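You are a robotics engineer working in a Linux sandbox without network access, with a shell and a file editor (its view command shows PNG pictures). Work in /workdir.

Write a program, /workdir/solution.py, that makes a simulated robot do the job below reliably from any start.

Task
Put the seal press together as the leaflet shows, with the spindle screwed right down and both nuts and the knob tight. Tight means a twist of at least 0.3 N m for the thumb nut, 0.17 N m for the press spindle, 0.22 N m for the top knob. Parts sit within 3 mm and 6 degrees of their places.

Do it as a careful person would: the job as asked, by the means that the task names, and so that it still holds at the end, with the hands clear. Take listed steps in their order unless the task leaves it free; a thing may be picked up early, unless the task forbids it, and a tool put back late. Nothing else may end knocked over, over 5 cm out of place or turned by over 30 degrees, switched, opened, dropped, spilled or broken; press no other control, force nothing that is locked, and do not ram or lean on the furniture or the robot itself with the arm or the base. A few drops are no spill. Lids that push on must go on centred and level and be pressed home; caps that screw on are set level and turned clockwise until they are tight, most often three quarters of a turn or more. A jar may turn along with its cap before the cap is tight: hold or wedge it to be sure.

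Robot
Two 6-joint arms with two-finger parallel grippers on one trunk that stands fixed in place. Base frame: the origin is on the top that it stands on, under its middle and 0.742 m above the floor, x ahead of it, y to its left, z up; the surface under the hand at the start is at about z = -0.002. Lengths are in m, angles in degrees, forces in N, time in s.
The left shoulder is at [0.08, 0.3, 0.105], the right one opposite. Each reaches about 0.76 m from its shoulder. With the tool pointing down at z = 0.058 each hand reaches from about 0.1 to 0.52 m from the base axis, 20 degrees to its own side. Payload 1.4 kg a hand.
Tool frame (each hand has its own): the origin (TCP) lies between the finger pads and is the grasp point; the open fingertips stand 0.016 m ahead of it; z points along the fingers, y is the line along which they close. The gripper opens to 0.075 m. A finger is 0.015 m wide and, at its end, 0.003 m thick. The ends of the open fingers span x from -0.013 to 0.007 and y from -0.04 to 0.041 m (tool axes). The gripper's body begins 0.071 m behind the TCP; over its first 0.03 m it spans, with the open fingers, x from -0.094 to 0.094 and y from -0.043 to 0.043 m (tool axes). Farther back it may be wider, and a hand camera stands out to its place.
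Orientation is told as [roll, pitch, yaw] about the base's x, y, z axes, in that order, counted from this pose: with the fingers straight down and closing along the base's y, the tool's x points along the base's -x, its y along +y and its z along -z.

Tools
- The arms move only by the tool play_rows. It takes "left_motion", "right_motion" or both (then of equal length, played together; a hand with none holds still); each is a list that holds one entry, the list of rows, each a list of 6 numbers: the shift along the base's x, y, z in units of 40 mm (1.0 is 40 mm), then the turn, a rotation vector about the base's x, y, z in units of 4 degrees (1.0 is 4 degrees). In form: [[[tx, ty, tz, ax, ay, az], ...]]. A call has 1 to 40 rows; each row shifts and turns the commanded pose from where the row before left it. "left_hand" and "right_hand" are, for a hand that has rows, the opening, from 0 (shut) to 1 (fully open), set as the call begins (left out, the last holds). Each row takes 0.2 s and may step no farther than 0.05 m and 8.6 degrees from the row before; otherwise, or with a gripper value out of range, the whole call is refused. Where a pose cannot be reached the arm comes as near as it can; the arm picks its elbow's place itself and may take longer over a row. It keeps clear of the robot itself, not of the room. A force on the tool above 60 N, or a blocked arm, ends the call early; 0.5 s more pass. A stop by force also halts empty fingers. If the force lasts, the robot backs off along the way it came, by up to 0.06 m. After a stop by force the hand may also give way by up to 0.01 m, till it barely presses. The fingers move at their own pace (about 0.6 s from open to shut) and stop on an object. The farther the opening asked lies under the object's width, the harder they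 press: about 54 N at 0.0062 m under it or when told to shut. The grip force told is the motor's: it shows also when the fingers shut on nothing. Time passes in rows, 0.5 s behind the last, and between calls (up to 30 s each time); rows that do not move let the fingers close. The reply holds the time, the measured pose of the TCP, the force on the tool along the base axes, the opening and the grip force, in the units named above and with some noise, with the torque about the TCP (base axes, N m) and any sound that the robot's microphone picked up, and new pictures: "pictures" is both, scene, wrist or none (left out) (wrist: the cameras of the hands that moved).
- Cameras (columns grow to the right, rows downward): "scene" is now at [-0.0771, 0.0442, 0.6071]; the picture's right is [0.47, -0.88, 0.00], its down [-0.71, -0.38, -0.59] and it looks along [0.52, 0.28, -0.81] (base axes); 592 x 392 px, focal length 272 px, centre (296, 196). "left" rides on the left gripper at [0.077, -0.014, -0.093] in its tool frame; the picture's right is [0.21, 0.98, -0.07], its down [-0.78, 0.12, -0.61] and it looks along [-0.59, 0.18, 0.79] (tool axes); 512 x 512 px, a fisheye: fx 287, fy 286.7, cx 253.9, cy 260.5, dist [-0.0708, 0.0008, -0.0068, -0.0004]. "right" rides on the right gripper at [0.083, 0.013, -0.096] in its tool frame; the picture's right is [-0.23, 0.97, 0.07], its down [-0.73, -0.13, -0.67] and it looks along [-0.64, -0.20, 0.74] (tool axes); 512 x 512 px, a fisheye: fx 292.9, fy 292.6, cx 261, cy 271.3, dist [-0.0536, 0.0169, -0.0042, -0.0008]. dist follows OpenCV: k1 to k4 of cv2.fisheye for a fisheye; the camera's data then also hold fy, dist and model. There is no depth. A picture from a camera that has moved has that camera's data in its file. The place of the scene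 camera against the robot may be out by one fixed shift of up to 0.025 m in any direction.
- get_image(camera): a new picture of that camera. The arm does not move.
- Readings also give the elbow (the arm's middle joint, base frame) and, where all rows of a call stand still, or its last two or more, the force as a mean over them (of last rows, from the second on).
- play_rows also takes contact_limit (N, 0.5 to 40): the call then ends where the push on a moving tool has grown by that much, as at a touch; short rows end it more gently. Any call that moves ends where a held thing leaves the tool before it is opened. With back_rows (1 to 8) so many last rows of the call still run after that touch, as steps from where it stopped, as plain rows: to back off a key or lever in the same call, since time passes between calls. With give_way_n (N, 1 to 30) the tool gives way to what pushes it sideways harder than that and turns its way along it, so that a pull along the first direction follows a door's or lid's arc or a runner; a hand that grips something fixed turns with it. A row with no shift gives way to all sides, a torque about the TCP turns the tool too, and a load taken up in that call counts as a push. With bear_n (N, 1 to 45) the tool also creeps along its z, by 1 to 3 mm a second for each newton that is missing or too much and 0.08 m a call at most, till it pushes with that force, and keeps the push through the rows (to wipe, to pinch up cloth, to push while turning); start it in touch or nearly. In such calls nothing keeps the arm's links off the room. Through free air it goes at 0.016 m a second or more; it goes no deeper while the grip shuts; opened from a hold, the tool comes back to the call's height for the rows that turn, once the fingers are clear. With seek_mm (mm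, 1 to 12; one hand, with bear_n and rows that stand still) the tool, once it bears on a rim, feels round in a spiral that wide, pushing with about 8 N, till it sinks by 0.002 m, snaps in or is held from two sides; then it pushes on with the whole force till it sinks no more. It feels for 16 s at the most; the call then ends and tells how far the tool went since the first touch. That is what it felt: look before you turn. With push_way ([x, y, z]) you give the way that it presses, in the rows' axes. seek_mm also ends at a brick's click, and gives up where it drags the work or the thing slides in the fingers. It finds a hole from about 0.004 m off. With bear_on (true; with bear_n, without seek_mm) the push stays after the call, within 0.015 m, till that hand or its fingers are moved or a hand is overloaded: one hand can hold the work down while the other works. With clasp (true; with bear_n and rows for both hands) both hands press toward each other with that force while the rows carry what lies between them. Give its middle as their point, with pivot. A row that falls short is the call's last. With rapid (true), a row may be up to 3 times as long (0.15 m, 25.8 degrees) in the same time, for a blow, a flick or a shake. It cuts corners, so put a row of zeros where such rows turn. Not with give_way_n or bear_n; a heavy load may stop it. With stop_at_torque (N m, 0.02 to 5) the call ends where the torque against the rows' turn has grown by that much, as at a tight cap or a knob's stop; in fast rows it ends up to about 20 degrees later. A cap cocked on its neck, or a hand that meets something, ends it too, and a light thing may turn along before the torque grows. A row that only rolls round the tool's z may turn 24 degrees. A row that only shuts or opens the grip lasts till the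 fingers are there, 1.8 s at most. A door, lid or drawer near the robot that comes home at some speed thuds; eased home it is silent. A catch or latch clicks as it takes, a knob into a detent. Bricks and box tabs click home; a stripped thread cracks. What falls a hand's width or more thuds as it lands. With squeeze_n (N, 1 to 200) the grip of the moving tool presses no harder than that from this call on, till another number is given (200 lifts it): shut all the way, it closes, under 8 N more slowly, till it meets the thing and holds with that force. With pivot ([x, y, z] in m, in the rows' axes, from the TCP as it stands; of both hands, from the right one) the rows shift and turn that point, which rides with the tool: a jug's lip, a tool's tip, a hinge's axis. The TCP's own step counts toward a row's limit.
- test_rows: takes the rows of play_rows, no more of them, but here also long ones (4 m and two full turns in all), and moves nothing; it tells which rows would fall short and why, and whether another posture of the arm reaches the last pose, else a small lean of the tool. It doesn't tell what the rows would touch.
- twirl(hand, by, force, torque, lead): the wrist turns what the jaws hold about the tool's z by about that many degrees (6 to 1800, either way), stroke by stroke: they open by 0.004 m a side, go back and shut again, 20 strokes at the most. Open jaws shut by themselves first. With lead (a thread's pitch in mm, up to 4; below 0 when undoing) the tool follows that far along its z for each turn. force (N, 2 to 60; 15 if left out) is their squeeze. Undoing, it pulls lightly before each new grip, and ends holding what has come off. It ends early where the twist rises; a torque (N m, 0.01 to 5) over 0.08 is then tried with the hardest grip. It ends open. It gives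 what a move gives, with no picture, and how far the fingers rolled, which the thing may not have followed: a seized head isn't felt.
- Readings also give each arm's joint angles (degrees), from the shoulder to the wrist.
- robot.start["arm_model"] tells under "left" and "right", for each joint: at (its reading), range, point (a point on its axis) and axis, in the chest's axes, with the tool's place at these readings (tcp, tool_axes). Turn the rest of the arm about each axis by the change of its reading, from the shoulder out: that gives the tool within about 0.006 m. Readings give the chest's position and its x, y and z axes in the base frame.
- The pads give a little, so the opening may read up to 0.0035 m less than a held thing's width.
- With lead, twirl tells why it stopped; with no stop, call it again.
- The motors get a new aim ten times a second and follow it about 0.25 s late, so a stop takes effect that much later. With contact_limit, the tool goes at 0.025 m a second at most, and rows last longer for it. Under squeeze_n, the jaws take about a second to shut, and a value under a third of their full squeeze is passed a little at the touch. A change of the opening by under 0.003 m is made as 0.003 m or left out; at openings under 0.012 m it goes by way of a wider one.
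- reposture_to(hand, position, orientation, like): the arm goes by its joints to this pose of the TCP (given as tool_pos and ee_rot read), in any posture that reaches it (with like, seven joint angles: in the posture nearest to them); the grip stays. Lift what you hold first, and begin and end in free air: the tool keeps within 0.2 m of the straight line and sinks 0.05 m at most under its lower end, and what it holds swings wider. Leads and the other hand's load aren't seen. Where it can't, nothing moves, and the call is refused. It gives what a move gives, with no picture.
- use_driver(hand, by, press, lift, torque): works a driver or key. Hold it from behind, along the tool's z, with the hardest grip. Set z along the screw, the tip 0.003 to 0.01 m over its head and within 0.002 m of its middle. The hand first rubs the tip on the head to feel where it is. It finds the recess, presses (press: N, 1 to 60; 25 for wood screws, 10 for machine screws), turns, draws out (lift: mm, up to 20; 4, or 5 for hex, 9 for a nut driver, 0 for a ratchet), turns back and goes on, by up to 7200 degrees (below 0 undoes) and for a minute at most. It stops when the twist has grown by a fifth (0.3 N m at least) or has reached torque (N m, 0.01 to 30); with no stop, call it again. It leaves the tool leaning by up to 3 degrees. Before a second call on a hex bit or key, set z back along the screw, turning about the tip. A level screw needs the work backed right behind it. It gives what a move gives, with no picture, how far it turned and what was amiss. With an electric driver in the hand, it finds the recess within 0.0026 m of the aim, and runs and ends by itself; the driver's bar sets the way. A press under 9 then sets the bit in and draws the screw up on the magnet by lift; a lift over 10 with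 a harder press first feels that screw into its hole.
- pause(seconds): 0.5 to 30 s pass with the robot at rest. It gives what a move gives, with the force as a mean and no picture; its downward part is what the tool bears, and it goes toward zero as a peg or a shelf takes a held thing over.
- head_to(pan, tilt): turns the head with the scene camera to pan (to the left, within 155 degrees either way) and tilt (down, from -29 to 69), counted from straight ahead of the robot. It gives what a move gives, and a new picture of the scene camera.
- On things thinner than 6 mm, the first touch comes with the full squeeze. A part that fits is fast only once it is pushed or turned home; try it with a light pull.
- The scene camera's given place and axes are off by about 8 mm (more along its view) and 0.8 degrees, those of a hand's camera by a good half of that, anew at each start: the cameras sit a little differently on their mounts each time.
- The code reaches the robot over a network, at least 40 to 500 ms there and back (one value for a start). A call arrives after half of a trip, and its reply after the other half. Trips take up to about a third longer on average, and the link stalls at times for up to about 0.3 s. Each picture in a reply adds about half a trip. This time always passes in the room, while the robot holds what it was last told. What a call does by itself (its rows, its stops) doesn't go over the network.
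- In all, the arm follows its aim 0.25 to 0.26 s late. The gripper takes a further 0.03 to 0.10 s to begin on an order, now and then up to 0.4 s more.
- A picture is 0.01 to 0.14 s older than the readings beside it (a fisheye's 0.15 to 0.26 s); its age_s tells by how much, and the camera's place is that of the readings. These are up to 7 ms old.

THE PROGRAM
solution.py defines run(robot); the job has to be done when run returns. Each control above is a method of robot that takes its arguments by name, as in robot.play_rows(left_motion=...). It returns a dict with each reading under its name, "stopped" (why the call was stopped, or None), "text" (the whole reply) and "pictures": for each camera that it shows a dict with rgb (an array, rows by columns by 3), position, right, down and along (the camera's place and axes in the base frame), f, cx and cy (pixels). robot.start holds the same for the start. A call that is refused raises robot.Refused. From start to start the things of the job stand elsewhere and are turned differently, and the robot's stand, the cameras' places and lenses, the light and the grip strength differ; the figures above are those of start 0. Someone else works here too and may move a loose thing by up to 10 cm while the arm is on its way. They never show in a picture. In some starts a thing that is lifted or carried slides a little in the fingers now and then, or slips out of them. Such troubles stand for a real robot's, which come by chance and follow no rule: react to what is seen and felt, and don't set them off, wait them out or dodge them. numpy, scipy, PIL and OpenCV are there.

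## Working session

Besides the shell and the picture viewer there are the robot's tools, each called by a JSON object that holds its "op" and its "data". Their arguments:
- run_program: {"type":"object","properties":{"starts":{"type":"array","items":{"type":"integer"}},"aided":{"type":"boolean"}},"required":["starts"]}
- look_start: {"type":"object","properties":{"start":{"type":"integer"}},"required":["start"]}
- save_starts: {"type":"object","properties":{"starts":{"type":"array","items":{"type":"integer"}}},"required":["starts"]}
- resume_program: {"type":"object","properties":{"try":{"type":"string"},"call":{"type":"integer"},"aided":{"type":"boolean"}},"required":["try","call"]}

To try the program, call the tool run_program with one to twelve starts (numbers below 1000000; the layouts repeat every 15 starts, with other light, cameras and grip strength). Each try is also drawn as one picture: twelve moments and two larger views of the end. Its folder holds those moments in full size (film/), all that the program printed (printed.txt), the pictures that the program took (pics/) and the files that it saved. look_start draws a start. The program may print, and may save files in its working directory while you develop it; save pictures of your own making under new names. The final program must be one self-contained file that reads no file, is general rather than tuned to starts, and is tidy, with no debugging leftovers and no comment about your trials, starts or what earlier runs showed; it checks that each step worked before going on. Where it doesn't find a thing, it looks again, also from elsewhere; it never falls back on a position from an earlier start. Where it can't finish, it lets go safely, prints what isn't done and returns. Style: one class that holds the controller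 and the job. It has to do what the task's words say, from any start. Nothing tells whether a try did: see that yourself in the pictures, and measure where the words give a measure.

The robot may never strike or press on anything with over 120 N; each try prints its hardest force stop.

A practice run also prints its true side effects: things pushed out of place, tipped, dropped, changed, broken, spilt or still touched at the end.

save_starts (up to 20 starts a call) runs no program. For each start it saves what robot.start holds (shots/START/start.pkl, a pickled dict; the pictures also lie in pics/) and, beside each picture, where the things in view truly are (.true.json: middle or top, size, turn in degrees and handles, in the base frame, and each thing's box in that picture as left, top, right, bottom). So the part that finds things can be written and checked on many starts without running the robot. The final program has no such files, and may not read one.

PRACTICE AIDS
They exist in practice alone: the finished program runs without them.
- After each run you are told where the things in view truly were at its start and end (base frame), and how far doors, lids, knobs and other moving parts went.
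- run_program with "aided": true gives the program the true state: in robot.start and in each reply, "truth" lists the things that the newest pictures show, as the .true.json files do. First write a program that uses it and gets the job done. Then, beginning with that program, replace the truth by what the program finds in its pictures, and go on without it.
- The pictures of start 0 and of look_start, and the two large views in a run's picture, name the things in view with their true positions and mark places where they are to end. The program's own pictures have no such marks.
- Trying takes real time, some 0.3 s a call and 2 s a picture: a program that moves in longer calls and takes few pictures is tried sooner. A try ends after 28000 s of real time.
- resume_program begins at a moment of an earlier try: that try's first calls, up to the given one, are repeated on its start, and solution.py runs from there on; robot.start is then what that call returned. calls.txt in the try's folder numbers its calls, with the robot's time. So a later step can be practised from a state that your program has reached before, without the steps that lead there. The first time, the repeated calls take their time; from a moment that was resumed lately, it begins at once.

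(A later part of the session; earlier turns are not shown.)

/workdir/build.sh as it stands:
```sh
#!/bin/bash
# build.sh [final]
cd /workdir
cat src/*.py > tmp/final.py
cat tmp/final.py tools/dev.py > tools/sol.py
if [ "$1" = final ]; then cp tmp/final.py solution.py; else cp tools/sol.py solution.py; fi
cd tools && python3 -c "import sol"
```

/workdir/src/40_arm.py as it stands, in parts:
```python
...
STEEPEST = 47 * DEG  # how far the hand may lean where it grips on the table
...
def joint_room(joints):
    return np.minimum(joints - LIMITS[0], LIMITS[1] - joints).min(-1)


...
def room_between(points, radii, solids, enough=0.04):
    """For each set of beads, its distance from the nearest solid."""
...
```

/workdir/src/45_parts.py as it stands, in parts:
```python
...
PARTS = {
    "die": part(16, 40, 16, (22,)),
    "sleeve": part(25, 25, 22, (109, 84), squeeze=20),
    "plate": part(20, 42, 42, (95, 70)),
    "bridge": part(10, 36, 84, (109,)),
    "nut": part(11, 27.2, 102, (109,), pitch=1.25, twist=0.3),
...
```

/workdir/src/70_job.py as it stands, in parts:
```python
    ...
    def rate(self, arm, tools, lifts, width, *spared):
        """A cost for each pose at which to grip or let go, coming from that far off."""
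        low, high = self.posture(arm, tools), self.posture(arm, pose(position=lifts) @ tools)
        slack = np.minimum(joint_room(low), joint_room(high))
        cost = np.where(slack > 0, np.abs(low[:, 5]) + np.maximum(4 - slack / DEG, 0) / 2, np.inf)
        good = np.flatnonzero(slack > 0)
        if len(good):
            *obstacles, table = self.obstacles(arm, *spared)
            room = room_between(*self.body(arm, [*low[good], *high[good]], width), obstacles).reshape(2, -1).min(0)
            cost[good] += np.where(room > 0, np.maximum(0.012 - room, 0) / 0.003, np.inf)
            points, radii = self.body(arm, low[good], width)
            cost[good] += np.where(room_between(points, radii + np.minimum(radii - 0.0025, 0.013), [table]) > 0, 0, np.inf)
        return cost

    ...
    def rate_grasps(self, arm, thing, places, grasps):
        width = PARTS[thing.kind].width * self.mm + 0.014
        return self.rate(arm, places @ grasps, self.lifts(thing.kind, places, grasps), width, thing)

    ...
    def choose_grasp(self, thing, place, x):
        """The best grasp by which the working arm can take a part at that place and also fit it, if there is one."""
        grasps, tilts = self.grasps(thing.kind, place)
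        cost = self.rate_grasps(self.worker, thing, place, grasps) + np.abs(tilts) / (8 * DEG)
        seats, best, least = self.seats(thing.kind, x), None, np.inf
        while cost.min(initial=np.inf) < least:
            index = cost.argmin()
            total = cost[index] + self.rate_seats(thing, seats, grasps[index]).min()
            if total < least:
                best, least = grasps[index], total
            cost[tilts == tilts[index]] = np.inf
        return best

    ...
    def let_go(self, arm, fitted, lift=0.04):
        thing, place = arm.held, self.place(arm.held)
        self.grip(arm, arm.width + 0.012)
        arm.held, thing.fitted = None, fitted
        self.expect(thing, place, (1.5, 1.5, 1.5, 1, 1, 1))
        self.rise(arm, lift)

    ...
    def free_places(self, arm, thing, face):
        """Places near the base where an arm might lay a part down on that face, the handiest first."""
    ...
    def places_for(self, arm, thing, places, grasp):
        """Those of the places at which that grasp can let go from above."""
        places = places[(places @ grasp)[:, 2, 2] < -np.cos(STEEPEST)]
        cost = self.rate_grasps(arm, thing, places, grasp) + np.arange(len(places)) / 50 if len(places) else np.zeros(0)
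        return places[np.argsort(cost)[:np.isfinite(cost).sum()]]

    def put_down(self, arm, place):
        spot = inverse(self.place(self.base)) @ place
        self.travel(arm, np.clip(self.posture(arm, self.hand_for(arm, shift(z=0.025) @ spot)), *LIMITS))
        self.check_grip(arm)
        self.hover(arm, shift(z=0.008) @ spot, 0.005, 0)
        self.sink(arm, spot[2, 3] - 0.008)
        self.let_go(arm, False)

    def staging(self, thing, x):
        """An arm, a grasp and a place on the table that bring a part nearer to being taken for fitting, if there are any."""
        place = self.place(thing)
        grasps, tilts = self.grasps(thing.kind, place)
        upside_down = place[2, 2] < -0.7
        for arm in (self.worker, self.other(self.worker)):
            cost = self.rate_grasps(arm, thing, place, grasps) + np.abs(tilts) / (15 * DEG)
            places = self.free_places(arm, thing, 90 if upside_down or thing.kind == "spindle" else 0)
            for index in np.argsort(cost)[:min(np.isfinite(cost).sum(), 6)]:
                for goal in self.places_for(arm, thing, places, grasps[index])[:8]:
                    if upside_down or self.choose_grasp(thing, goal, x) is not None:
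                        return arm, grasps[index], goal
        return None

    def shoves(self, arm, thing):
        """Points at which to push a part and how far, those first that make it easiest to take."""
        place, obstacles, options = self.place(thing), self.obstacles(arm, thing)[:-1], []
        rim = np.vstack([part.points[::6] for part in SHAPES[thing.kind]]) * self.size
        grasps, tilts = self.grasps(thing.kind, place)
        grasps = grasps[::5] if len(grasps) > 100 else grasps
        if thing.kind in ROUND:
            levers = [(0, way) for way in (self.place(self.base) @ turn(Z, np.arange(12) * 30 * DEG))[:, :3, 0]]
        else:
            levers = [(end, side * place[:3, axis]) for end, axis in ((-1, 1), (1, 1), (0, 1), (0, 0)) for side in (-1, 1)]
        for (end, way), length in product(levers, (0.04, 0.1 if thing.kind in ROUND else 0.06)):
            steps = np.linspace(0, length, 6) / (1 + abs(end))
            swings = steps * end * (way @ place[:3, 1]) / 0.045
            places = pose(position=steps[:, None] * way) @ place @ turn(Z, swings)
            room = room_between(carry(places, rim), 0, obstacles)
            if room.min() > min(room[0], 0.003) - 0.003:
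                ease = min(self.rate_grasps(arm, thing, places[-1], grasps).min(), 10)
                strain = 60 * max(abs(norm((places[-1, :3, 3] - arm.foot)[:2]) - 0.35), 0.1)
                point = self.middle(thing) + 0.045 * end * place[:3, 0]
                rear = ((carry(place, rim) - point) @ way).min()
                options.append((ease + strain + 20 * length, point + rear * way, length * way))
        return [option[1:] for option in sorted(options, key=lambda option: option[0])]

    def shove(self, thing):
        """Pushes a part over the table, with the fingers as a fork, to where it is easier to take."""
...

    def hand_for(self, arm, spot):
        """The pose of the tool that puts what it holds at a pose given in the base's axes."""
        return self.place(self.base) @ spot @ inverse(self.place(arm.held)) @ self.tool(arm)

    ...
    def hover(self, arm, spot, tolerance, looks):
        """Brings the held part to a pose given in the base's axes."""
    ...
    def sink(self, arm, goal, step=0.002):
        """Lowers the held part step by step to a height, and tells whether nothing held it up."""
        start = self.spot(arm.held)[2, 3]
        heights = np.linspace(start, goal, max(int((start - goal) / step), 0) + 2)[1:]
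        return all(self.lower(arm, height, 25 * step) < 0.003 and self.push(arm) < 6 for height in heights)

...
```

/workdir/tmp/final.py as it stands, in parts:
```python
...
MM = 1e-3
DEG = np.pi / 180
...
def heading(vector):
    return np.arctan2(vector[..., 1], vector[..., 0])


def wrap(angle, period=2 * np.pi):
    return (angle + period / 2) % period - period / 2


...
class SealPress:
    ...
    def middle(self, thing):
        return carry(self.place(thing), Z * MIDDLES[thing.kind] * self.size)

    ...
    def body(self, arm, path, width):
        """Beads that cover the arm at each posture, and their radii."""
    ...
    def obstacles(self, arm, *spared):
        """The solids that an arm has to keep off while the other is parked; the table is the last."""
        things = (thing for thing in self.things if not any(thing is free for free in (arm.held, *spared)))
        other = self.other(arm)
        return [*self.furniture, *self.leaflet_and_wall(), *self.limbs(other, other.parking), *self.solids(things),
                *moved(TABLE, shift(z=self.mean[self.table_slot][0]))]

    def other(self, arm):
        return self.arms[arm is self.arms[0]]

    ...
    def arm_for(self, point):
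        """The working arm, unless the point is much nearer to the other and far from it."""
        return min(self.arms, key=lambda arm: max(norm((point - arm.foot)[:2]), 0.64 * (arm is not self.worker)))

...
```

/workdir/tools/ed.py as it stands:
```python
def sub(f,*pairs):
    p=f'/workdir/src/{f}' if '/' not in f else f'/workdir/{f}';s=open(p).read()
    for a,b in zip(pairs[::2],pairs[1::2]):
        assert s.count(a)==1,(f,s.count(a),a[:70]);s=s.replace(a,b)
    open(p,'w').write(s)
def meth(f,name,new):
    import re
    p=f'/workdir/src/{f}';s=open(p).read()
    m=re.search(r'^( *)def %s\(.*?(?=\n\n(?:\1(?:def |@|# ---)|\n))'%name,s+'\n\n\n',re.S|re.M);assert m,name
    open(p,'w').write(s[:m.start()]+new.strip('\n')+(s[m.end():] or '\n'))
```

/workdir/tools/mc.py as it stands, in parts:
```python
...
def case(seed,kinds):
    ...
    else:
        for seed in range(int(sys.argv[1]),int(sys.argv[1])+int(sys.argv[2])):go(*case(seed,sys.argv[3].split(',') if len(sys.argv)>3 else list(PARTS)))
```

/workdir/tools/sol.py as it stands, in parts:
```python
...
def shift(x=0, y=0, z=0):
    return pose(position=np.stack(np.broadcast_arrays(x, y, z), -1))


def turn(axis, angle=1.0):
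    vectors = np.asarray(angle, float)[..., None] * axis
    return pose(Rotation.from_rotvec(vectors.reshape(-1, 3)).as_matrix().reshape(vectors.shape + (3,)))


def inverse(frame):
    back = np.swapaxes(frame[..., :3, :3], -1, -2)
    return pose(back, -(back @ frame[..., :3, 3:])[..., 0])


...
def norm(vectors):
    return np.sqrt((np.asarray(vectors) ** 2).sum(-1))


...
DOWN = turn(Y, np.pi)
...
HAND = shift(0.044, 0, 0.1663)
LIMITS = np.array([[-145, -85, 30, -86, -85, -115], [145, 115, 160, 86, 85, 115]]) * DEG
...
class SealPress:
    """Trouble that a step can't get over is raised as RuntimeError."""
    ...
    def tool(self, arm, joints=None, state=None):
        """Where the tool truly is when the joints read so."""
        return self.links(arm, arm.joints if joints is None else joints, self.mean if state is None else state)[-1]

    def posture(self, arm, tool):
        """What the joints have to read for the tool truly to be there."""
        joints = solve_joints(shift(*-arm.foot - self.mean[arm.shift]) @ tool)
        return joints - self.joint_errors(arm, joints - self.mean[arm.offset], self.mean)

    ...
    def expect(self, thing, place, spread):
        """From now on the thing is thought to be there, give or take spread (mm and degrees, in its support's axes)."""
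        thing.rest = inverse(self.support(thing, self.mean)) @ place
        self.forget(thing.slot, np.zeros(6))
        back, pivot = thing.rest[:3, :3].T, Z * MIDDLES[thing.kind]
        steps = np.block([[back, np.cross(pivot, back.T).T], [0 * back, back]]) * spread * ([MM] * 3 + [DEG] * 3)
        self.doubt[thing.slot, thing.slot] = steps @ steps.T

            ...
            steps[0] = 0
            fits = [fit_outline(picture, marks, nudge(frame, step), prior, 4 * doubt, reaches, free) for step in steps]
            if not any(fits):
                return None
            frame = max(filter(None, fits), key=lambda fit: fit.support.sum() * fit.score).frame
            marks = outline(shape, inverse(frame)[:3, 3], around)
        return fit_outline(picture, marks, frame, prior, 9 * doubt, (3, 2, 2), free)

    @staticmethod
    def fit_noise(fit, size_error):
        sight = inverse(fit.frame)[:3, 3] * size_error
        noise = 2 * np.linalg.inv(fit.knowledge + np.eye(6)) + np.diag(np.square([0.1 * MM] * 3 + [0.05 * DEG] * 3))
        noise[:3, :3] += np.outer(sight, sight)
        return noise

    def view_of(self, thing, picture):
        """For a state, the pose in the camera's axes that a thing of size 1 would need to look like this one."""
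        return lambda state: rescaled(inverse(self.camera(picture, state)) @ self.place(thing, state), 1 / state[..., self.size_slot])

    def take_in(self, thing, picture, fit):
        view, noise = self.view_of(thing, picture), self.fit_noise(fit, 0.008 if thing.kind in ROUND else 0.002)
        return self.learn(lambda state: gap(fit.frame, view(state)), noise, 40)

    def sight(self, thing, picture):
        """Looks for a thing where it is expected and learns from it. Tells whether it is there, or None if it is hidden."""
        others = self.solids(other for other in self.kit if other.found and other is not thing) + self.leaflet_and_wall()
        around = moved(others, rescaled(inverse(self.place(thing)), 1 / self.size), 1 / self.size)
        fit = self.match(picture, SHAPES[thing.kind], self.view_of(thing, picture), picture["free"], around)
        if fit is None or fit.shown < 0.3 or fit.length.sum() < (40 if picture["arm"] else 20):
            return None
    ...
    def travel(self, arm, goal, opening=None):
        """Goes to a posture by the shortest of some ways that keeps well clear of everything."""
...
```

```bash
cd /workdir/tools && cat > /tmp/e1.py <<'E'
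from ed import *
F='70_job.py'
meth(F,'staging','''
    def staging(self, thing, x):
        """An arm, a grasp and a place on the table that bring a part nearer to being taken for fitting, if there are any."""
        def fits(goal):
            return self.choose_grasp(thing, goal, x) is not None

        def stands_up(goal):
            holds, leans = self.grasps(thing.kind, goal)
            return self.rate_grasps(self.worker, thing, goal, holds[np.abs(leans) < STEEPEST]).min() < 2
        place = self.place(thing)
        grasps, tilts = self.grasps(thing.kind, place)
        aims = [(0, fits), (90, stands_up), (90, lambda goal: True)][:2 - round(place[2, 2])]
        for (face, serves), arm in product([(90, fits)] if thing.kind == "spindle" else aims, (self.worker, self.other(self.worker))):
            cost = self.rate_grasps(arm, thing, place, grasps) + np.arccos(-0.999 * (place @ grasps)[:, 2, 2]) / (15 * DEG)
            places = self.free_places(arm, thing, face)
            for index in np.argsort(cost)[:min(np.isfinite(cost).sum(), 8)]:
                for goal in filter(serves, self.places_for(arm, thing, places, grasps[index])[:30 if face else 6]):
                    return arm, grasps[index], goal
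        return None
''')
sub(F,"+ np.abs(tilts) / (8 * DEG)\n","+ np.where(np.abs(tilts) < 70 * DEG, np.abs(tilts) / (8 * DEG), np.inf)\n")
E
PYTHONPATH=. python3 /tmp/e1.py; ../build.sh; export OMP_NUM_THREADS=1 OPENBLAS_NUM_THREADS=1; python3 mc.py ../runs/018_start35/mark_0252_recovered.pkl ../runs/018_start41/mark_0364_spindle.pkl; (timeout 400 python3 mc.py 0 150 > ../tmp/mc0.txt 2>&1 &  timeout 400 python3 mc.py 1000 150 > ../tmp/mc1.txt 2>&1; wait); cat ../tmp/mc[01].txt | cut -c1-4 | sort | uniq -c; cat ../tmp/mc[01].txt | grep -v "^ok" | cut -c1-230 | head -50
```

```text
ok tart35/mark_0252_recovered.pkl nut face 0 at [ 357. -294.] b [-152.   68.] r 0.30 | take r 0/0 0s
FAIL the nut can't be taken tart35/mark_0252_recovered.pkl nut face 90 at [ 411. -158.] b [-80. -59.] r 0.38 | shove [-15.  99.] e0 tilt 22 fork, shove [-25.  31.] e0 tilt 8 fork, shove [ 37. -15.] e0 tilt 8 fork, shove [-37.  15.] e0 tilt 8 fork, shove [ 37. -15.] e0 tilt 8 fork, shove [-37.  15.] e0 tilt 8 fork, shove [ 37. -15.] e0 tilt 8 fork, shove [-37.  15.] e0 tilt 8 fork 11s
ok _start41/mark_0364_spindle.pkl spindle face 92 at [ 610. -141.] b [-206. -167.] r 0.57 | take r 28/120, put [ 394. -383.], take r 30/60 0s
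     31 FAIL
    269 ok #
FAIL the nut can't be taken #12 32 nut face 180 at [ 117. -510.] b [-346.  166.] r 0.22 | shove [ -0. -40.] e0 tilt 8 fork, shove [-40.   0.] e0 tilt 8 fork, shove [-40.   0.] e0 tilt 8 flat, shove [-40.   0.] e0 tilt 8 flat, shov
FAIL the knob can't be taken #13 39 knob face 90 at [297. -44.] b [-215. -178.] r 0.35 | take l 0/90, put [158.   8.], take l 0/90, put [158.   8.], take l 0/90, put [158.   8.], take l 0/90, put [158.   8.], take l 0/90, put [158
FAIL the nut can't be taken #16 38 nut face 180 at [229. 240.] b [ 319. -191.] r 0.18 | shove [-26. -97.] e0 tilt 45 fork, shove [-39. -10.] e0 tilt 8 fork, shove [-39.  10.] e0 tilt 8 flat, shove [-39. -10.] e0 tilt 8 fork, shove
FAIL the nut can't be taken #25 31 nut face 180 at [310. 131.] b [ 258. -159.] r 0.30 | shove [-28. -29.] e0 tilt 22 fork, shove [-38. -11.] e0 tilt 8 fork, shove [-29.  28.] e0 tilt 8 flat, shove [-39.   9.] e0 tilt 8 flat, shove
FAIL the nut can't be taken #64 42 nut face 180 at [ 347. -296.] b [-58.  65.] r 0.29 | shove [-25.  31.] e0 tilt 22 fork, shove [  7. -39.] e0 tilt 45 flat, shove [-14. -37.] e0 tilt 35 fork, shove [-14. -37.] e0 tilt 8 flat, sho
FAIL the nut can't be taken #88 32 nut face 180 at [217.   6.] b [170.  68.] r 0.33 | shove [ 0. 40.] e0 tilt 8 fork, shove [ 0. 40.] e0 tilt 8 fork, shove [-20.  35.] e0 tilt 8 fork, shove [-40.   0.] e0 tilt 8 flat, shove [-35. 
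FAIL the knob can't be taken #99 36 knob face 90 at [220. 620.] b [425.  48.] r 0.36 | shove [ 34. -20.] e0 tilt 8 flat, shove [ 34. -20.] e0 tilt 8 flat, shove [35. 20.] e0 tilt 8 fork, shove [-20. -34.] e0 tilt 8 fork, shove [20
FAIL the nut can't be taken #110 42 nut face 90 at [ 443. -139.] b [   2. -109.] r 0.42 | shove [ 25. -31.] e0 tilt 8 fork, shove [ 37. -14.] e0 tilt 8 fork, shove [-37.  14.] e0 tilt 22 fork, shove [ 37. -14.] e0 tilt 8 fork, sho
FAIL the sleeve can't be taken #114 39 sleeve face 90 at [287. 288.] b [ 4. 71.] r 0.23 | shove [29. 27.] e0 tilt 8 fork, shove [73. 68.] e0 tilt 8 fork, shove [-27.  29.] e0 tilt 8 fork, shove [-27.  29.] e0 tilt 8 fork, shove [ 
FAIL the nut can't be taken #127 30 nut face 90 at [486. 236.] b [131. -33.] r 0.43 | shove [29. 28.] e0 tilt 8 flat, shove [-29. -28.] e0 tilt 22 flat, shove [29. 28.] e0 tilt 8 flat, shove [-29. -28.] e0 tilt 22 flat, shove [29.
FAIL the sleeve can't be taken #1000 37 sleeve face 90 at [ 596. -197.] b [-226. -130.] r 0.55 | shove [-27. -29.] e0 tilt 35 fork, shove [ 29. -27.] e0 tilt 22 fork, shove [-68. -73.] e0 tilt 35 flat, shove [-38. -12.] e0 tilt 35
FAIL the knob can't be taken #1001 36 knob face 90 at [341. 308.] b [115. -76.] r 0.28 | shove [-20.  35.] e0 tilt 22 fork, shove [ 0. 40.] e0 tilt 8 flat, shove [-20.  35.] e0 tilt 8 fork, shove [-20.  35.] e0 tilt 8 flat, shove 
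FAIL the nut can't be taken #1002 33 nut face 90 at [ 388. -192.] b [-99. -68.] r 0.35 | take r 0/90, put [186.   1.], take r 0/90, put [161.   1.], take r 0/90, put [161.   1.], take r 0/90, put [161.   1.], take r 0/90, put [161
FAIL the nut can't be taken #1024 33 nut face 180 at [209. 174.] b [281.  76.] r 0.19 | shove [-17. -36.] e0 tilt 22 fork, shove [-40.  -4.] e0 tilt 22 fork, shove [-40.  -4.] e0 tilt 8 fork, shove [-36.  17.] e0 tilt 22 flat, sho
FAIL the nut can't be taken #1026 31 nut face 90 at [ 486. -274.] b [-149.   13.] r 0.43 | take r 15/75, put [ 387. -312.], take r 0/90, put [ 387. -312.], take r 0/90, put [ 387. -312.], take r 0/90, put [ 387. -312.], take r 0/9
FAIL the nut can't be taken #1028 41 nut face 180 at [ 469. -427.] b [-287.  142.] r 0.43 | shove [-30.  26.] e0 tilt 8 fork, shove [-30.  26.] e0 tilt 8 fork, shove [-30.  26.] e0 tilt 8 fork, shove [-30.  26.] e0 tilt 8 fork, sh
FAIL the knob can't be taken #1031 38 knob face 90 at [295.  82.] b [ 160. -127.] r 0.32 | shove [-39. -10.] e0 tilt 8 fork, shove [-39.  10.] e0 tilt 8 flat, shove [-39.  10.] e0 tilt 8 flat, shove [-39.  10.] e0 tilt 8 flat, sho
FAIL the nut can't be taken #1034 42 nut face 180 at [ 226. -145.] b [135.  62.] r 0.23 | shove [31. 25.] e0 tilt 8 fork, shove [31. 25.] e0 tilt 8 fork, shove [-39.  -7.] e0 tilt 8 fork, shove [-25.  31.] e0 tilt 8 flat, shove [-
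FAIL the knob can't be taken #1049 32 knob face 90 at [317.  42.] b [207. -32.] r 0.36 | shove [ 20. -35.] e0 tilt 8 fork, shove [ 35. -20.] e0 tilt 8 flat, shove [-40.   0.] e0 tilt 8 fork, shove [40. -0.] e0 tilt 8 fork, shove [
FAIL the plate is out of reach #1054 30 plate face 0 at [717. 409.] b [417. -72.] r 0.67 | shove [ 21. -34.] e0 tilt 45 fork, shove [ 21. -34.] e0 tilt 45 fork, shove [34. 21.] e1 tilt 55 flat 2s
FAIL the knob can't be taken #1066 33 knob face 90 at [141.  48.] b [162. 156.] r 0.26 | take r 0/90, put [136.   1.], take r 0/90, put [136.   1.], take r 0/90, put [136.   1.], take r 0/90, put [136.   1.], take r 0/90, put [136
FAIL the knob can't be taken #1078 40 knob face 90 at [173. 141.] b [-149.   54.] r 0.19 | take l 22/112, put [192.  34.], take l 0/90, put [217.  34.], take l 0/90, put [217.  34.], take l 0/90, put [217.  34.], take l 0/90, put 
FAIL the nut can't be taken #1080 42 nut face 180 at [ 213. -361.] b [-23. 209.] r 0.16 | shove [ 64. -77.] e0 tilt 8 fork, shove [-14. -37.] e0 tilt 8 flat, shove [-31. -25.] e0 tilt 8 flat, shove [-31. -25.] e0 tilt 8 flat, shov
FAIL the nut can't be taken #1081 36 nut face 180 at [187. 111.] b [-84.  76.] r 0.23 | shove [ -0. -40.] e0 tilt 8 fork, shove [-35. -20.] e0 tilt 8 fork, shove [-40.   0.] e0 tilt 8 fork, shove [-35. -20.] e0 tilt 8 flat, shove 
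FAIL the sleeve can't be taken #1084 41 sleeve face 90 at [ 619. -453.] b [-418.   65.] r 0.58 | shove [-98.  18.] e0 tilt 45 fork, shove [-39.   7.] e0 tilt 22 fork, shove [-30.  26.] e0 tilt 22 fork, shove [-13.  38.] e0 tilt 8 
FAIL the nut can't be taken #1098 36 nut face 90 at [171. 225.] b [30. 93.] r 0.13 | shove [  -1. -100.] e0 tilt 8 fork, shove [ 20. -35.] e0 tilt 8 fork, shove [ -0. -40.] e0 tilt 8 fork, shove [ 34. -20.] e0 tilt 8 fork, shove [
FAIL the knob can't be taken #1105 38 knob face 90 at [ 615. -284.] b [-325.  -92.] r 0.55 | shove [-97. -26.] e0 tilt 35 fork, shove [-28. -28.] e0 tilt 8 fork, shove [-10. -39.] e0 tilt 8 flat, shove [-10. -39.] e0 tilt 8 flat, 
FAIL the nut can't be taken #1109 36 nut face 180 at [340. 275.] b [ 81. -75.] r 0.28 | shove [ 0. 40.] e0 tilt 22 fork, shove [ 0. 40.] e0 tilt 8 flat, shove [ 0. 40.] e0 tilt 8 flat, shove [ 0. 40.] e0 tilt 8 flat, shove [ 0. 40
FAIL the knob can't be taken #1118 33 knob face 90 at [ 256. -496.] b [-391.   92.] r 0.28 | take r 0/90, put [ 361. -399.], take r 0/90, put [ 361. -399.], take r 0/90, put [ 361. -399.], take r 0/90, put [ 361. -399.], take r 0/
FAIL the nut can't be taken #1125 42 nut face 90 at [276. 166.] b [ 343. -175.] r 0.25 | shove [-14. -37.] e0 tilt 35 fork, shove [ 25. -31.] e0 tilt 22 fork, shove [ 25. -31.] e0 tilt 22 fork, shove [-14. -37.] e0 tilt 22 fork, s
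FAIL the fly arm can't be taken #1137 31 fly arm face 0 at [ 706. -365.] b [-371.  -74.] r 0.65 | shove [-1. 40.] e0 tilt 45 fork, shove [-1. 40.] e0 tilt 35 fork, shove [  1. -40.] e-1 tilt 35 fork, shove [-27.  54.] e0 tilt 55 f
```

```bash
cd /workdir/tools && cat > /tmp/e1.py <<'E'
from ed import *
F='70_job.py'
sub(F,"np.minimum(radii - 0.0025, 0.013)","np.minimum(radii - 0.0025, 0.008)",
'''                strain = 60 * max(abs(norm((places[-1, :3, 3] - arm.foot)[:2]) - 0.35), 0.1)
''','''                reaches = norm((places[-1] @ grasps @ inverse(HAND))[:, :2, 3] - arm.foot[:2])
                strain = 60 * max(reaches.min() - 0.38, 0.3 - reaches.mean(), 0)
''')
meth(F,'places_for','''
    @staticmethod
    def release(places, grasp):
        """Where to let go of a part for it to come to rest at these places: a little askew, if the hand leans too far."""
        tools = places @ grasp
        lean = np.arctan2(tools[..., 2, 0], -tools[..., 2, 2])
        return shift(z=0.003) @ tools @ turn(Y, np.clip(np.clip(lean, -39 * DEG, 39 * DEG) - lean, -14 * DEG, 14 * DEG)) @ inverse(grasp)

    def places_for(self, arm, thing, places, grasp):
        """Those of the places at which that grasp can let go from above, the best first."""
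        places = places[(self.release(places, grasp) @ grasp)[:, 2, 2] < -np.cos(STEEPEST)]
        cost = self.rate_grasps(arm, thing, self.release(places, grasp), grasp) + np.arange(len(places)) / 50
        return places[np.argsort(cost)[:np.isfinite(cost).sum()]]
''')
meth(F,'put_down','''
    def put_down(self, arm, place):
        thing = arm.held
        spot = inverse(self.place(self.base)) @ self.release(place, self.hold(arm))
        self.travel(arm, np.clip(self.posture(arm, self.hand_for(arm, shift(z=0.025) @ spot)), *LIMITS))
        self.hover(arm, shift(z=0.006) @ spot, 0.005, 0)
        self.sink(arm, spot[2, 3] - 0.011)
        self.let_go(arm, False)
        self.expect(thing, place, (4, 4, 1, 1, 1, 4))
''')
sub(F,'''    def hand_for(self, arm, spot):''','''    def hold(self, arm):
        """The pose of the tool in the axes of what it holds."""
        return inverse(self.place(arm.held)) @ self.tool(arm)

    def hand_for(self, arm, spot):''',"@ spot @ inverse(self.place(arm.held)) @ self.tool(arm)","@ spot @ self.hold(arm)")
E
PYTHONPATH=. python3 /tmp/e1.py; ../build.sh; python3 -c "
from sol import *
print(turn(Z,np.zeros(0)).shape)
import scipy;print(scipy.__version__)
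g=turn(Y,-50*DEG)@DOWN
for g in g,turn(Y,50*DEG)@DOWN: print(np.arccos(-(SealPress.release(np.eye(4),g)@g)[2,2])/DEG)"
cat > mc.sh <<'E'
export OMP_NUM_THREADS=1 OPENBLAS_NUM_THREADS=1; (timeout 500 python3 mc.py 0 $1 "$2" > ../tmp/mc0.txt 2>&1 &  timeout 500 python3 mc.py 1000 $1 "$2" > ../tmp/mc1.txt 2>&1; wait); cat ../tmp/mc[01].txt | cut -c1-4 | sort | uniq -c; cat ../tmp/mc[01].txt | grep -v "^ok" | tr -s ' ' | cut -c10-${3:-200} | head -${4:-12}
E
sed -i 's/if len(sys.argv)>3 else list/if len(sys.argv)>3 and sys.argv[3] else list/' mc.py; chmod +x mc.sh; ./mc.sh 150 ""
```

```text
(0, 4, 4)
1.16.1
39.000000000000014
39.00000000000001
     20 FAIL
    280 ok #
fly arm can't be taken #3 30 fly arm face 0 at [726. 391.] b [411. -91.] r 0.67 | shove [-59. 10.] e1 tilt 55 flat, shove [-27. 30.] e1 tilt 45 fork, shove [-11. 38.] e0 tilt 45 fork, shove [
nut can't be taken #12 32 nut face 180 at [ 117. -510.] b [-346. 166.] r 0.22 | shove [-50. -86.] e0 tilt 8 fork, shove [-40. 0.] e0 tilt 8 flat, shove [-40. 0.] e0 tilt 8 flat, shove [-35. 2
nut can't be taken #16 38 nut face 180 at [229. 240.] b [ 319. -191.] r 0.18 | shove [-10. -39.] e0 tilt 45 fork, shove [-39. 10.] e0 tilt 22 flat, shove [-39. 10.] e0 tilt 35 flat, shove [-2
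nut can't be taken #25 31 nut face 180 at [310. 131.] b [ 258. -159.] r 0.30 | shove [-29. 28.] e0 tilt 22 flat, shove [-29. 28.] e0 tilt 22 flat, shove [-39. 9.] e0 tilt 22 flat, shove [-39.
nut can't be taken #64 42 nut face 180 at [ 347. -296.] b [-58. 65.] r 0.29 | shove [ 7. -39.] e0 tilt 45 flat, shove [ 7. -39.] e0 tilt 35 flat, shove [-14. -37.] e0 tilt 8 flat, shove [-14.
nut can't be taken #88 32 nut face 180 at [217. 6.] b [170. 68.] r 0.33 | shove [ 0. 40.] e0 tilt 8 fork, shove [ 0. 40.] e0 tilt 8 fork, shove [ 0. 40.] e0 tilt 8 fork, shove [ 0. 40.] e0 ti
nut can't be taken #110 42 nut face 90 at [ 443. -139.] b [ 2. -109.] r 0.42 | shove [ 25. -31.] e0 tilt 8 fork, shove [ 37. -14.] e0 tilt 8 fork, shove [ 25. -31.] e0 tilt 22 fork, shove [ 2
sleeve can't be taken #114 39 sleeve face 90 at [287. 288.] b [ 4. 71.] r 0.23 | shove [73. 68.] e0 tilt 8 fork, shove [29. 27.] e0 tilt 8 fork, shove [-27. 29.] e0 tilt 8 fork, shove [-27. 2
nut can't be taken #127 30 nut face 90 at [486. 236.] b [131. -33.] r 0.43 | shove [11. 39.] e0 tilt 22 flat, shove [-11. -39.] e0 tilt 8 fork, shove [11. 39.] e0 tilt 22 flat, shove [-11. -3
sleeve can't be taken #1000 37 sleeve face 90 at [ 596. -197.] b [-226. -130.] r 0.55 | shove [-27. -29.] e0 tilt 35 fork, shove [ 29. -27.] e0 tilt 22 fork, shove [-29. 27.] e0 tilt 35 flat,
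nut can't be taken #1024 33 nut face 180 at [209. 174.] b [281. 76.] r 0.19 | shove [-23. 33.] e0 tilt 22 fork, shove [-36. 17.] e0 tilt 22 flat, shove [-33. -23.] e0 tilt 35 fork, shove [-17
nut can't be taken #1028 41 nut face 180 at [ 469. -427.] b [-287. 142.] r 0.43 | shove [-30. 26.] e0 tilt 8 fork, shove [-30. 26.] e0 tilt 8 fork, shove [-30. 26.] e0 tilt 8 fork, shove [-26
```

```bash
cd /workdir/tools && cat > /tmp/e1.py <<'E'
from ed import *
F='70_job.py'
meth(F,'grasp','''
    def grasp(self, kind, spins, tilts):
        """Poses of the tool on a part, in the part's axes. They come from its top, from its side or from its foot."""
        end = np.sign(np.cos(tilts)) * (np.abs(np.cos(tilts)) > np.cos(STEEPEST))
        height = PARTS[kind].grip * self.mm + 0.002 * np.abs(np.sin(2 * tilts)) * end - 0.003 * (end < 0)
        return shift(z=height) @ turn(Z, spins) @ turn(Y, -tilts) @ DOWN @ shift(z=-0.005 - 0.003 * np.abs(end))
''')
E
PYTHONPATH=. python3 /tmp/e1.py; ../build.sh; cat > mcd.py <<'E'
from mc import *
j,t,x,l=case(int(sys.argv[1]),sys.argv[2].split(',') if len(sys.argv)>2 else list(PARTS));p=j.place(t);g,ti=j.grasps(t.kind,p);print(l,j.size,j.middle(t))
for a in j.arms:
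    c=j.rate_grasps(a,t,p,g)
    for face in 0,90:
        P=j.free_places(a,t,face)
        print(a.hand,face,len(P),[(round(ti[i]/DEG),round(c[i],1),len(j.places_for(a,t,P,g[i]))) for i in np.argsort(c)[:min(10,np.isfinite(c).sum())]])
a=j.worker
for P in j.free_places(a,t,90)[:200:20]:
    h,le=j.grasps(t.kind,P);k=np.abs(le)<55*DEG;print(P[:2,3],round(heading(P[:,2])/DEG),le[k]/DEG,j.rate_grasps(a,t,P,h[k]))
E
python3 mcd.py 110 | sed 's/np.float64//g'
```

```text
#110 42 0.9847420477795646 [ 0.44 -0.14  0.01]
left 0 200 []
left 90 200 []
right 0 200 [(98, (0.5), 0), (90, (0.9), 0), (105, (1.9), 0), (112, (3.0), 0), (128, (3.6), 0), (120, (4.1), 0)]
right 90 200 [(98, (0.5), 121), (90, (0.9), 130), (105, (1.9), 112), (112, (3.0), 97), (128, (3.6), 81), (120, (4.1), 87)]
[ 0.29 -0.07] 150 [-52.5 -45.   45.   52.5] [1.52  inf  inf  inf]
[ 0.38 -0.1 ] 90 [-52.5 -45.   45.   52.5] [inf inf inf inf]
[ 0.44 -0.14] 120 [-52.5 -45.   45.   52.5] [1.63  inf  inf 1.31]
[ 0.39 -0.38] -150 [-52.5 -45.   45.   52.5] [0.84  inf  inf  inf]
[ 0.19 -0.  ] -120 [-52.5 -45.   45.   52.5] [0.09  inf  inf  inf]
[ 0.39 -0.39] 120 [-52.5 -45.   45.   52.5] [2.33  inf  inf  inf]
[ 0.39 -0.08] -120 [-52.5 -45.   45.   52.5] [inf inf inf inf]
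[ 0.36 -0.4 ] 90 [-52.5 -45.   45.   52.5] [inf inf inf inf]
[ 0.36 -0.45] 90 [-52.5 -45.   45.   52.5] [4.58  inf  inf  inf]
[ 0.38 -0.43] -60 [-52.5 -45.   45.   52.5] [inf inf inf inf]
```

```bash
cd /workdir/tools && cat > /tmp/e1.py <<'E'
from ed import *
F='70_job.py'
sub(F,"holds[np.abs(leans) < STEEPEST]","holds[np.abs(leans) < 55 * DEG]")
E
PYTHONPATH=. python3 /tmp/e1.py; ../build.sh; ./mc.sh 250 "" 330; grep -h "face \(90\|180\)" ../tmp/mc0.txt | tr -s ' ' | cut -c1-200 | head -24
```

```text
     21 FAIL
    479 ok #
fly arm can't be taken #3 30 fly arm face 0 at [726. 391.] b [411. -91.] r 0.67 | shove [-59. 10.] e1 tilt 55 flat, shove [-27. 30.] e1 tilt 45 fork, shove [-11. 38.] e0 tilt 45 fork, shove [-11. 38.] e0 tilt 45 fork, shove [ 11. -38.] e0 tilt 35 fork, shove [-11. 38.] e0 tilt 45 fork, shove [ 11. -38.] e0 tilt 35 fork,
nut can't be taken #12 32 nut face 180 at [ 117. -510.] b [-346. 166.] r 0.22 | shove [ 86. -50.] e0 tilt 8 fork, shove [ 20. -35.] e0 tilt 8 fork, shove [ 20. -35.] e0 tilt 8 fork, shove [ 20. -35.] e0 tilt 8 fork, shove [ 20. -35.] e0 tilt 8 fork, shove [-20. 35.] e0 tilt 22 fork, shove [ 20. -35.] e0 tilt 8 fork, sho
nut can't be taken #16 38 nut face 180 at [229. 240.] b [ 319. -191.] r 0.18 | shove [-10. -39.] e0 tilt 45 fork, shove [ 28. -28.] e0 tilt 35 fork, shove [-10. -39.] e0 tilt 22 fork, shove [-10. -39.] e0 tilt 22 fork, shove [-10. -39.] e0 tilt 8 fork, shove [10. 39.] e0 tilt 8 fork, shove [-10. -39.] e0 tilt 8 fork, sh
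nut can't be taken #25 31 nut face 180 at [310. 131.] b [ 258. -159.] r 0.30 | shove [-28. -29.] e0 tilt 22 fork, shove [ 9. 39.] e0 tilt 8 fork, shove [ -9. -39.] e0 tilt 22 fork, shove [ 9. 39.] e0 tilt 8 fork, shove [ -9. -39.] e0 tilt 22 fork, shove [ 9. 39.] e0 tilt 8 fork, shove [ -9. -39.] e0 tilt 22 fork, shove 
nut can't be taken #64 42 nut face 180 at [ 347. -296.] b [-58. 65.] r 0.29 | shove [ 7. -39.] e0 tilt 45 flat, shove [ 25. -31.] e0 tilt 8 fork, shove [39. 7.] e0 tilt 8 fork, shove [ 37. -14.] e0 tilt 8 fork, shove [-37. 14.] e0 tilt 35 fork, shove [ 37. -14.] e0 tilt 8 fork, shove [-37. 14.] e0 tilt 35 fork, shove [ 
nut can't be taken #88 32 nut face 180 at [217. 6.] b [170. 68.] r 0.33 | shove [20. 35.] e0 tilt 8 fork, shove [-20. -35.] e0 tilt 8 fork, shove [20. 35.] e0 tilt 8 fork, shove [-20. -35.] e0 tilt 8 fork, shove [20. 35.] e0 tilt 8 fork, shove [-20. -35.] e0 tilt 8 fork, shove [20. 35.] e0 tilt 8 fork, shove [-20. -35.]
nut can't be taken #162 30 nut face 180 at [479. 192.] b [ 95. -59.] r 0.43 | shove [-11. -39.] e0 tilt 55 flat, shove [ 39. -11.] e0 tilt 8 flat, shove [29. 28.] e0 tilt 22 fork, shove [29. 28.] e0 tilt 22 fork, shove [-29. -28.] e0 tilt 35 fork, shove [29. 28.] e0 tilt 22 fork, shove [-29. -28.] e0 tilt 35 fork, shove
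nut can't be taken #165 36 nut face 180 at [117. 594.] b [398. 151.] r 0.30 | shove [20. 34.] e0 tilt 8 fork, shove [ 0. 40.] e0 tilt 8 fork, shove [ -0. -40.] e0 tilt 8 fork, shove [ 0. 40.] e0 tilt 8 fork, shove [ -0. -40.] e0 tilt 8 fork, shove [ 0. 40.] e0 tilt 8 fork, shove [ -0. -40.] e0 tilt 8 fork, shove [ 0. 40
fly arm can't be taken #170 39 fly arm face 0 at [728. 423.] b [ 418. -132.] r 0.68 | shove [-20. 35.] e-1 tilt 45 fork, shove [ 3. -40.] e0 tilt 45 fork, shove [ 3. -40.] e0 tilt 45 fork, shove [ 3. -40.] e0 tilt 45 fork, shove [-3. 40.] e0 tilt 45 fork, shove [ 3. -40.] e0 tilt 45 fork, shove [-3. 40.] e0 tilt 45 fork
plate is out of reach #201 42 plate face 0 at [ 719. -466.] b [-426. -113.] r 0.68 | shove [26. 30.] e0 tilt 45 fork, shove [26. 30.] e0 tilt 55 fork 1s
nut can't be taken #218 42 nut face 180 at [391. -24.] b [ 124. -143.] r 0.43 | shove [-25. 31.] e0 tilt 8 flat, shove [-31. -25.] e0 tilt 8 fork, shove [31. 25.] e0 tilt 8 fork, shove [-31. -25.] e0 tilt 8 fork, shove [31. 25.] e0 tilt 8 fork, shove [-31. -25.] e0 tilt 8 fork, shove [31. 25.] e0 tilt 8 fork, shove [-31
nut can't be taken #230 30 nut face 180 at [715. 450.] b [444. -42.] r 0.67 | shove [-27. -96.] e0 tilt 55 fork, shove [-97. -25.] e0 tilt 45 flat, shove [-10. 39.] e0 tilt 35 flat, shove [-10. 39.] e0 tilt 35 flat, shove [-39. -10.] e0 tilt 35 fork, shove [39. 10.] e0 tilt 35 fork, shove [-39. -10.] e0 tilt 35 fork, sh
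ok #4 41 spindle face 90 at [134. 280.] b [ 429. -176.] r 0.08 | shove [26. 30.] e0 tilt 35 fork, take l 15/105, put [119. 42.], take r 23/68 1s
ok #5 40 spindle face 90 at [390. 154.] b [ 14. -90.] r 0.36 | take l 0/90, put [391. 133.], take l 23/68 0s
ok #8 32 spindle face 90 at [ 163. -327.] b [-163. 121.] r 0.11 | shove [ 50. -87.] e0 tilt 22 fork, take r 23/68 1s
ok #11 31 sleeve face 90 at [ 416. -302.] b [-118. 81.] r 0.36 | take r 45/45 0s
FAIL the nut can't be taken #12 32 nut face 180 at [ 117. -510.] b [-346. 166.] r 0.22 | shove [ 86. -50.] e0 tilt 8 fork, shove [ 20. -35.] e0 tilt 8 fork, shove [ 20. -35.] e0 tilt 8 fork, shove [ 2
ok #13 39 knob face 90 at [297. -44.] b [-215. -178.] r 0.35 | take l 0/90, put [158. 8.], take l 38/52, put [183. -17.], take l 15/15 1s
FAIL the nut can't be taken #16 38 nut face 180 at [229. 240.] b [ 319. -191.] r 0.18 | shove [-10. -39.] e0 tilt 45 fork, shove [ 28. -28.] e0 tilt 35 fork, shove [-10. -39.] e0 tilt 22 fork, shove [
ok #17 40 spindle face 90 at [666. 281.] b [ 299. -195.] r 0.61 | take l 45/45 0s
FAIL the nut can't be taken #25 31 nut face 180 at [310. 131.] b [ 258. -159.] r 0.30 | shove [-28. -29.] e0 tilt 22 fork, shove [ 9. 39.] e0 tilt 8 fork, shove [ -9. -39.] e0 tilt 22 fork, shove [ 9.
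ok #28 40 spindle face 90 at [624. 238.] b [ 239. -196.] r 0.57 | take l 30/120, put [366. 458.], take l 30/60 0s
ok #32 31 knob face 90 at [ 180. -157.] b [154. 139.] r 0.19 | take r 23/68 0s
ok #41 41 spindle face 90 at [ 510. -457.] b [-337. 137.] r 0.48 | take r 7/98, put [ 394. -358.], take r 23/68 0s
ok #44 31 spindle face 90 at [ 653. -322.] b [-303. -68.] r 0.59 | shove [-69. -72.] e0 tilt 45 fork, shove [-96. -28.] e0 tilt 35 fork, take r 0/90, put [ 387. -437.], take r 23/68 1s
FAIL the nut can't be taken #64 42 nut face 180 at [ 347. -296.] b [-58. 65.] r 0.29 | shove [ 7. -39.] e0 tilt 45 flat, shove [ 25. -31.] e0 tilt 8 fork, shove [39. 7.] e0 tilt 8 fork, shove [ 37. -1
ok #70 33 spindle face 90 at [ 131. -276.] b [-160. 195.] r 0.08 | shove [ 9. -100.] e0 tilt 35 fork, take r 37/53 1s
ok #75 31 spindle face 90 at [ 213. -119.] b [156. 89.] r 0.24 | take r 45/135, put [262. -12.], take r 23/68 0s
ok #78 33 spindle face 90 at [169. -96.] b [ 16. 142.] r 0.23 | take r 23/68 0s
ok #82 41 spindle face 90 at [ 405. -451.] b [-254. 202.] r 0.38 | take r 45/45 0s
ok #83 32 spindle face 90 at [ 92. -123.] b [ 41. 193.] r 0.18 | take r 45/45 0s
ok #84 39 spindle face 90 at [386. 504.] b [224. 161.] r 0.38 | take l 0/90, put [358. 483.], take l 23/68 0s
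ok #85 30 spindle face 90 at [136. -53.] b [-322. 6.] r 0.26 | take l 23/68 0s
FAIL the nut can't be taken #88 32 nut face 180 at [217. 6.] b [170. 68.] r 0.33 | shove [20. 35.] e0 tilt 8 fork, shove [-20. -35.] e0 tilt 8 fork, shove [20. 35.] e0 tilt 8 fork, shove [-20. -35.] e
ok #90 33 spindle face 90 at [390. 79.] b [170. -95.] r 0.40 | take r 23/112, put [186. -24.], take r 38/52 0s
ok #91 32 spindle face 90 at [373. 122.] b [287. -87.] r 0.36 | take l 0/90, put [185. -39.], take r 45/45 0s
```

```bash
cd /workdir/tools && python3 mcd.py 88 | sed 's/np.float64//g' | head -5 | cut -c1-400
```

```text
#88 32 0.977739416909061 [ 0.22  0.01 -0.  ]
left 0 200 [(-172, (0.1), 0), (-165, (0.1), 0), (-135, (0.1), 0), (-158, (0.1), 0), (-142, (0.1), 0), (-150, (0.1), 0), (-172, (0.1), 0), (-165, (0.1), 0), (-135, (0.1), 0), (-158, (0.2), 0)]
left 90 200 [(-172, (0.1), 0), (-165, (0.1), 0), (-135, (0.1), 0), (-158, (0.1), 0), (-142, (0.1), 0), (-150, (0.1), 0), (-172, (0.1), 0), (-165, (0.1), 0), (-135, (0.1), 0), (-158, (0.2), 0)]
right 0 200 [(-150, (0.0), 0), (-142, (0.0), 0), (-158, (0.0), 0), (-165, (0.0), 0), (-172, (0.0), 0), (-180, (0.0), 0), (172, (0.0), 0), (172, (0.2), 0), (172, (0.2), 0), (-180, (0.2), 0)]
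right 90 200 [(-150, (0.0), 0), (-142, (0.0), 0), (-158, (0.0), 0), (-165, (0.0), 0), (-172, (0.0), 0), (-180, (0.0), 0), (172, (0.0), 0), (172, (0.2), 0), (172, (0.2), 0), (-180, (0.2), 0)]
```

```bash
cd /workdir/tools && cat > /tmp/e1.py <<'E'
from ed import *
F='70_job.py'
sub(F,'''            places = self.free_places(arm, thing, face)
            for index in''','''            cost[np.abs(np.abs(tilts) - face * DEG) > 55 * DEG] = np.inf
            places = self.free_places(arm, thing, face)
            for index in''')
E
PYTHONPATH=. python3 /tmp/e1.py; ../build.sh; cat > mce.py <<'E'
from mc import *
for n in sys.argv[1:]:
  j,t,x,l=case(int(n),list(PARTS))
  for i in range(5):
    p=j.place(t);g,ti=j.grasps(t.kind,p);a=j.arm_for(j.middle(t));c=j.rate_grasps(a,t,p,g)
    lo=j.posture(a,p@g);k=np.flatnonzero(joint_room(lo)>0);ob=j.obstacles(a,t)
    why=[(round(ti[i]/DEG),min((round(room_between(*j.body(a,[lo[i]],.04),[o])[0]/MM),o.paint) for o in ob[:-1]),round(c[i],1)) for i in k]
    print(t.kind,j.middle(t)[:2].round(3),'r',norm((j.middle(t)-a.foot)[:2]).round(3),'ang',round(wrap(heading(p[:,0])-heading(j.middle(t)-a.foot),np.pi)/DEG),str(why).replace('np.float64',''),j.acts[-1:])
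    try:j.shove(t)
    except RuntimeError as e:print(e);break
E
python3 mce.py 3 170 201
```

```text
fly arm [0.73 0.39] r 0.672 ang 72 [] []
fly arm [0.7 0.4] r 0.644 ang 33 [] ['shove [-59.  10.] e1 tilt 55 flat']
fly arm [0.68 0.41] r 0.633 ang 6 [(45, (16, 'robot'), (inf))] ['shove [-27.  30.] e1 tilt 45 fork']
fly arm [0.67 0.45] r 0.63 ang 3 [(45, (15, 'robot'), (inf))] ['shove [-11.  38.] e0 tilt 45 fork']
fly arm [0.66 0.49] r 0.629 ang -1 [(45, (14, 'robot'), (inf))] ['shove [-11.  38.] e0 tilt 45 fork']
fly arm [0.73 0.42] r 0.679 ang 20 [] []
fly arm [0.72 0.44] r 0.672 ang -7 [] ['shove [-20.  35.] e-1 tilt 45 fork']
fly arm [0.72 0.4 ] r 0.668 ang -4 [] ['shove [  3. -40.] e0 tilt 45 fork']
fly arm [0.72 0.36] r 0.667 ang 0 [] ['shove [  3. -40.] e0 tilt 45 fork']
fly arm [0.73 0.32] r 0.668 ang 3 [] ['shove [  3. -40.] e0 tilt 45 fork']
plate [ 0.72 -0.47] r 0.679 ang 63 [] []
plate [ 0.74 -0.44] r 0.698 ang 61 [] ['shove [26. 30.] e0 tilt 45 fork']
plate [ 0.77 -0.41] r 0.719 ang 58 [] ['shove [26. 30.] e0 tilt 55 fork']
the plate is out of reach
```

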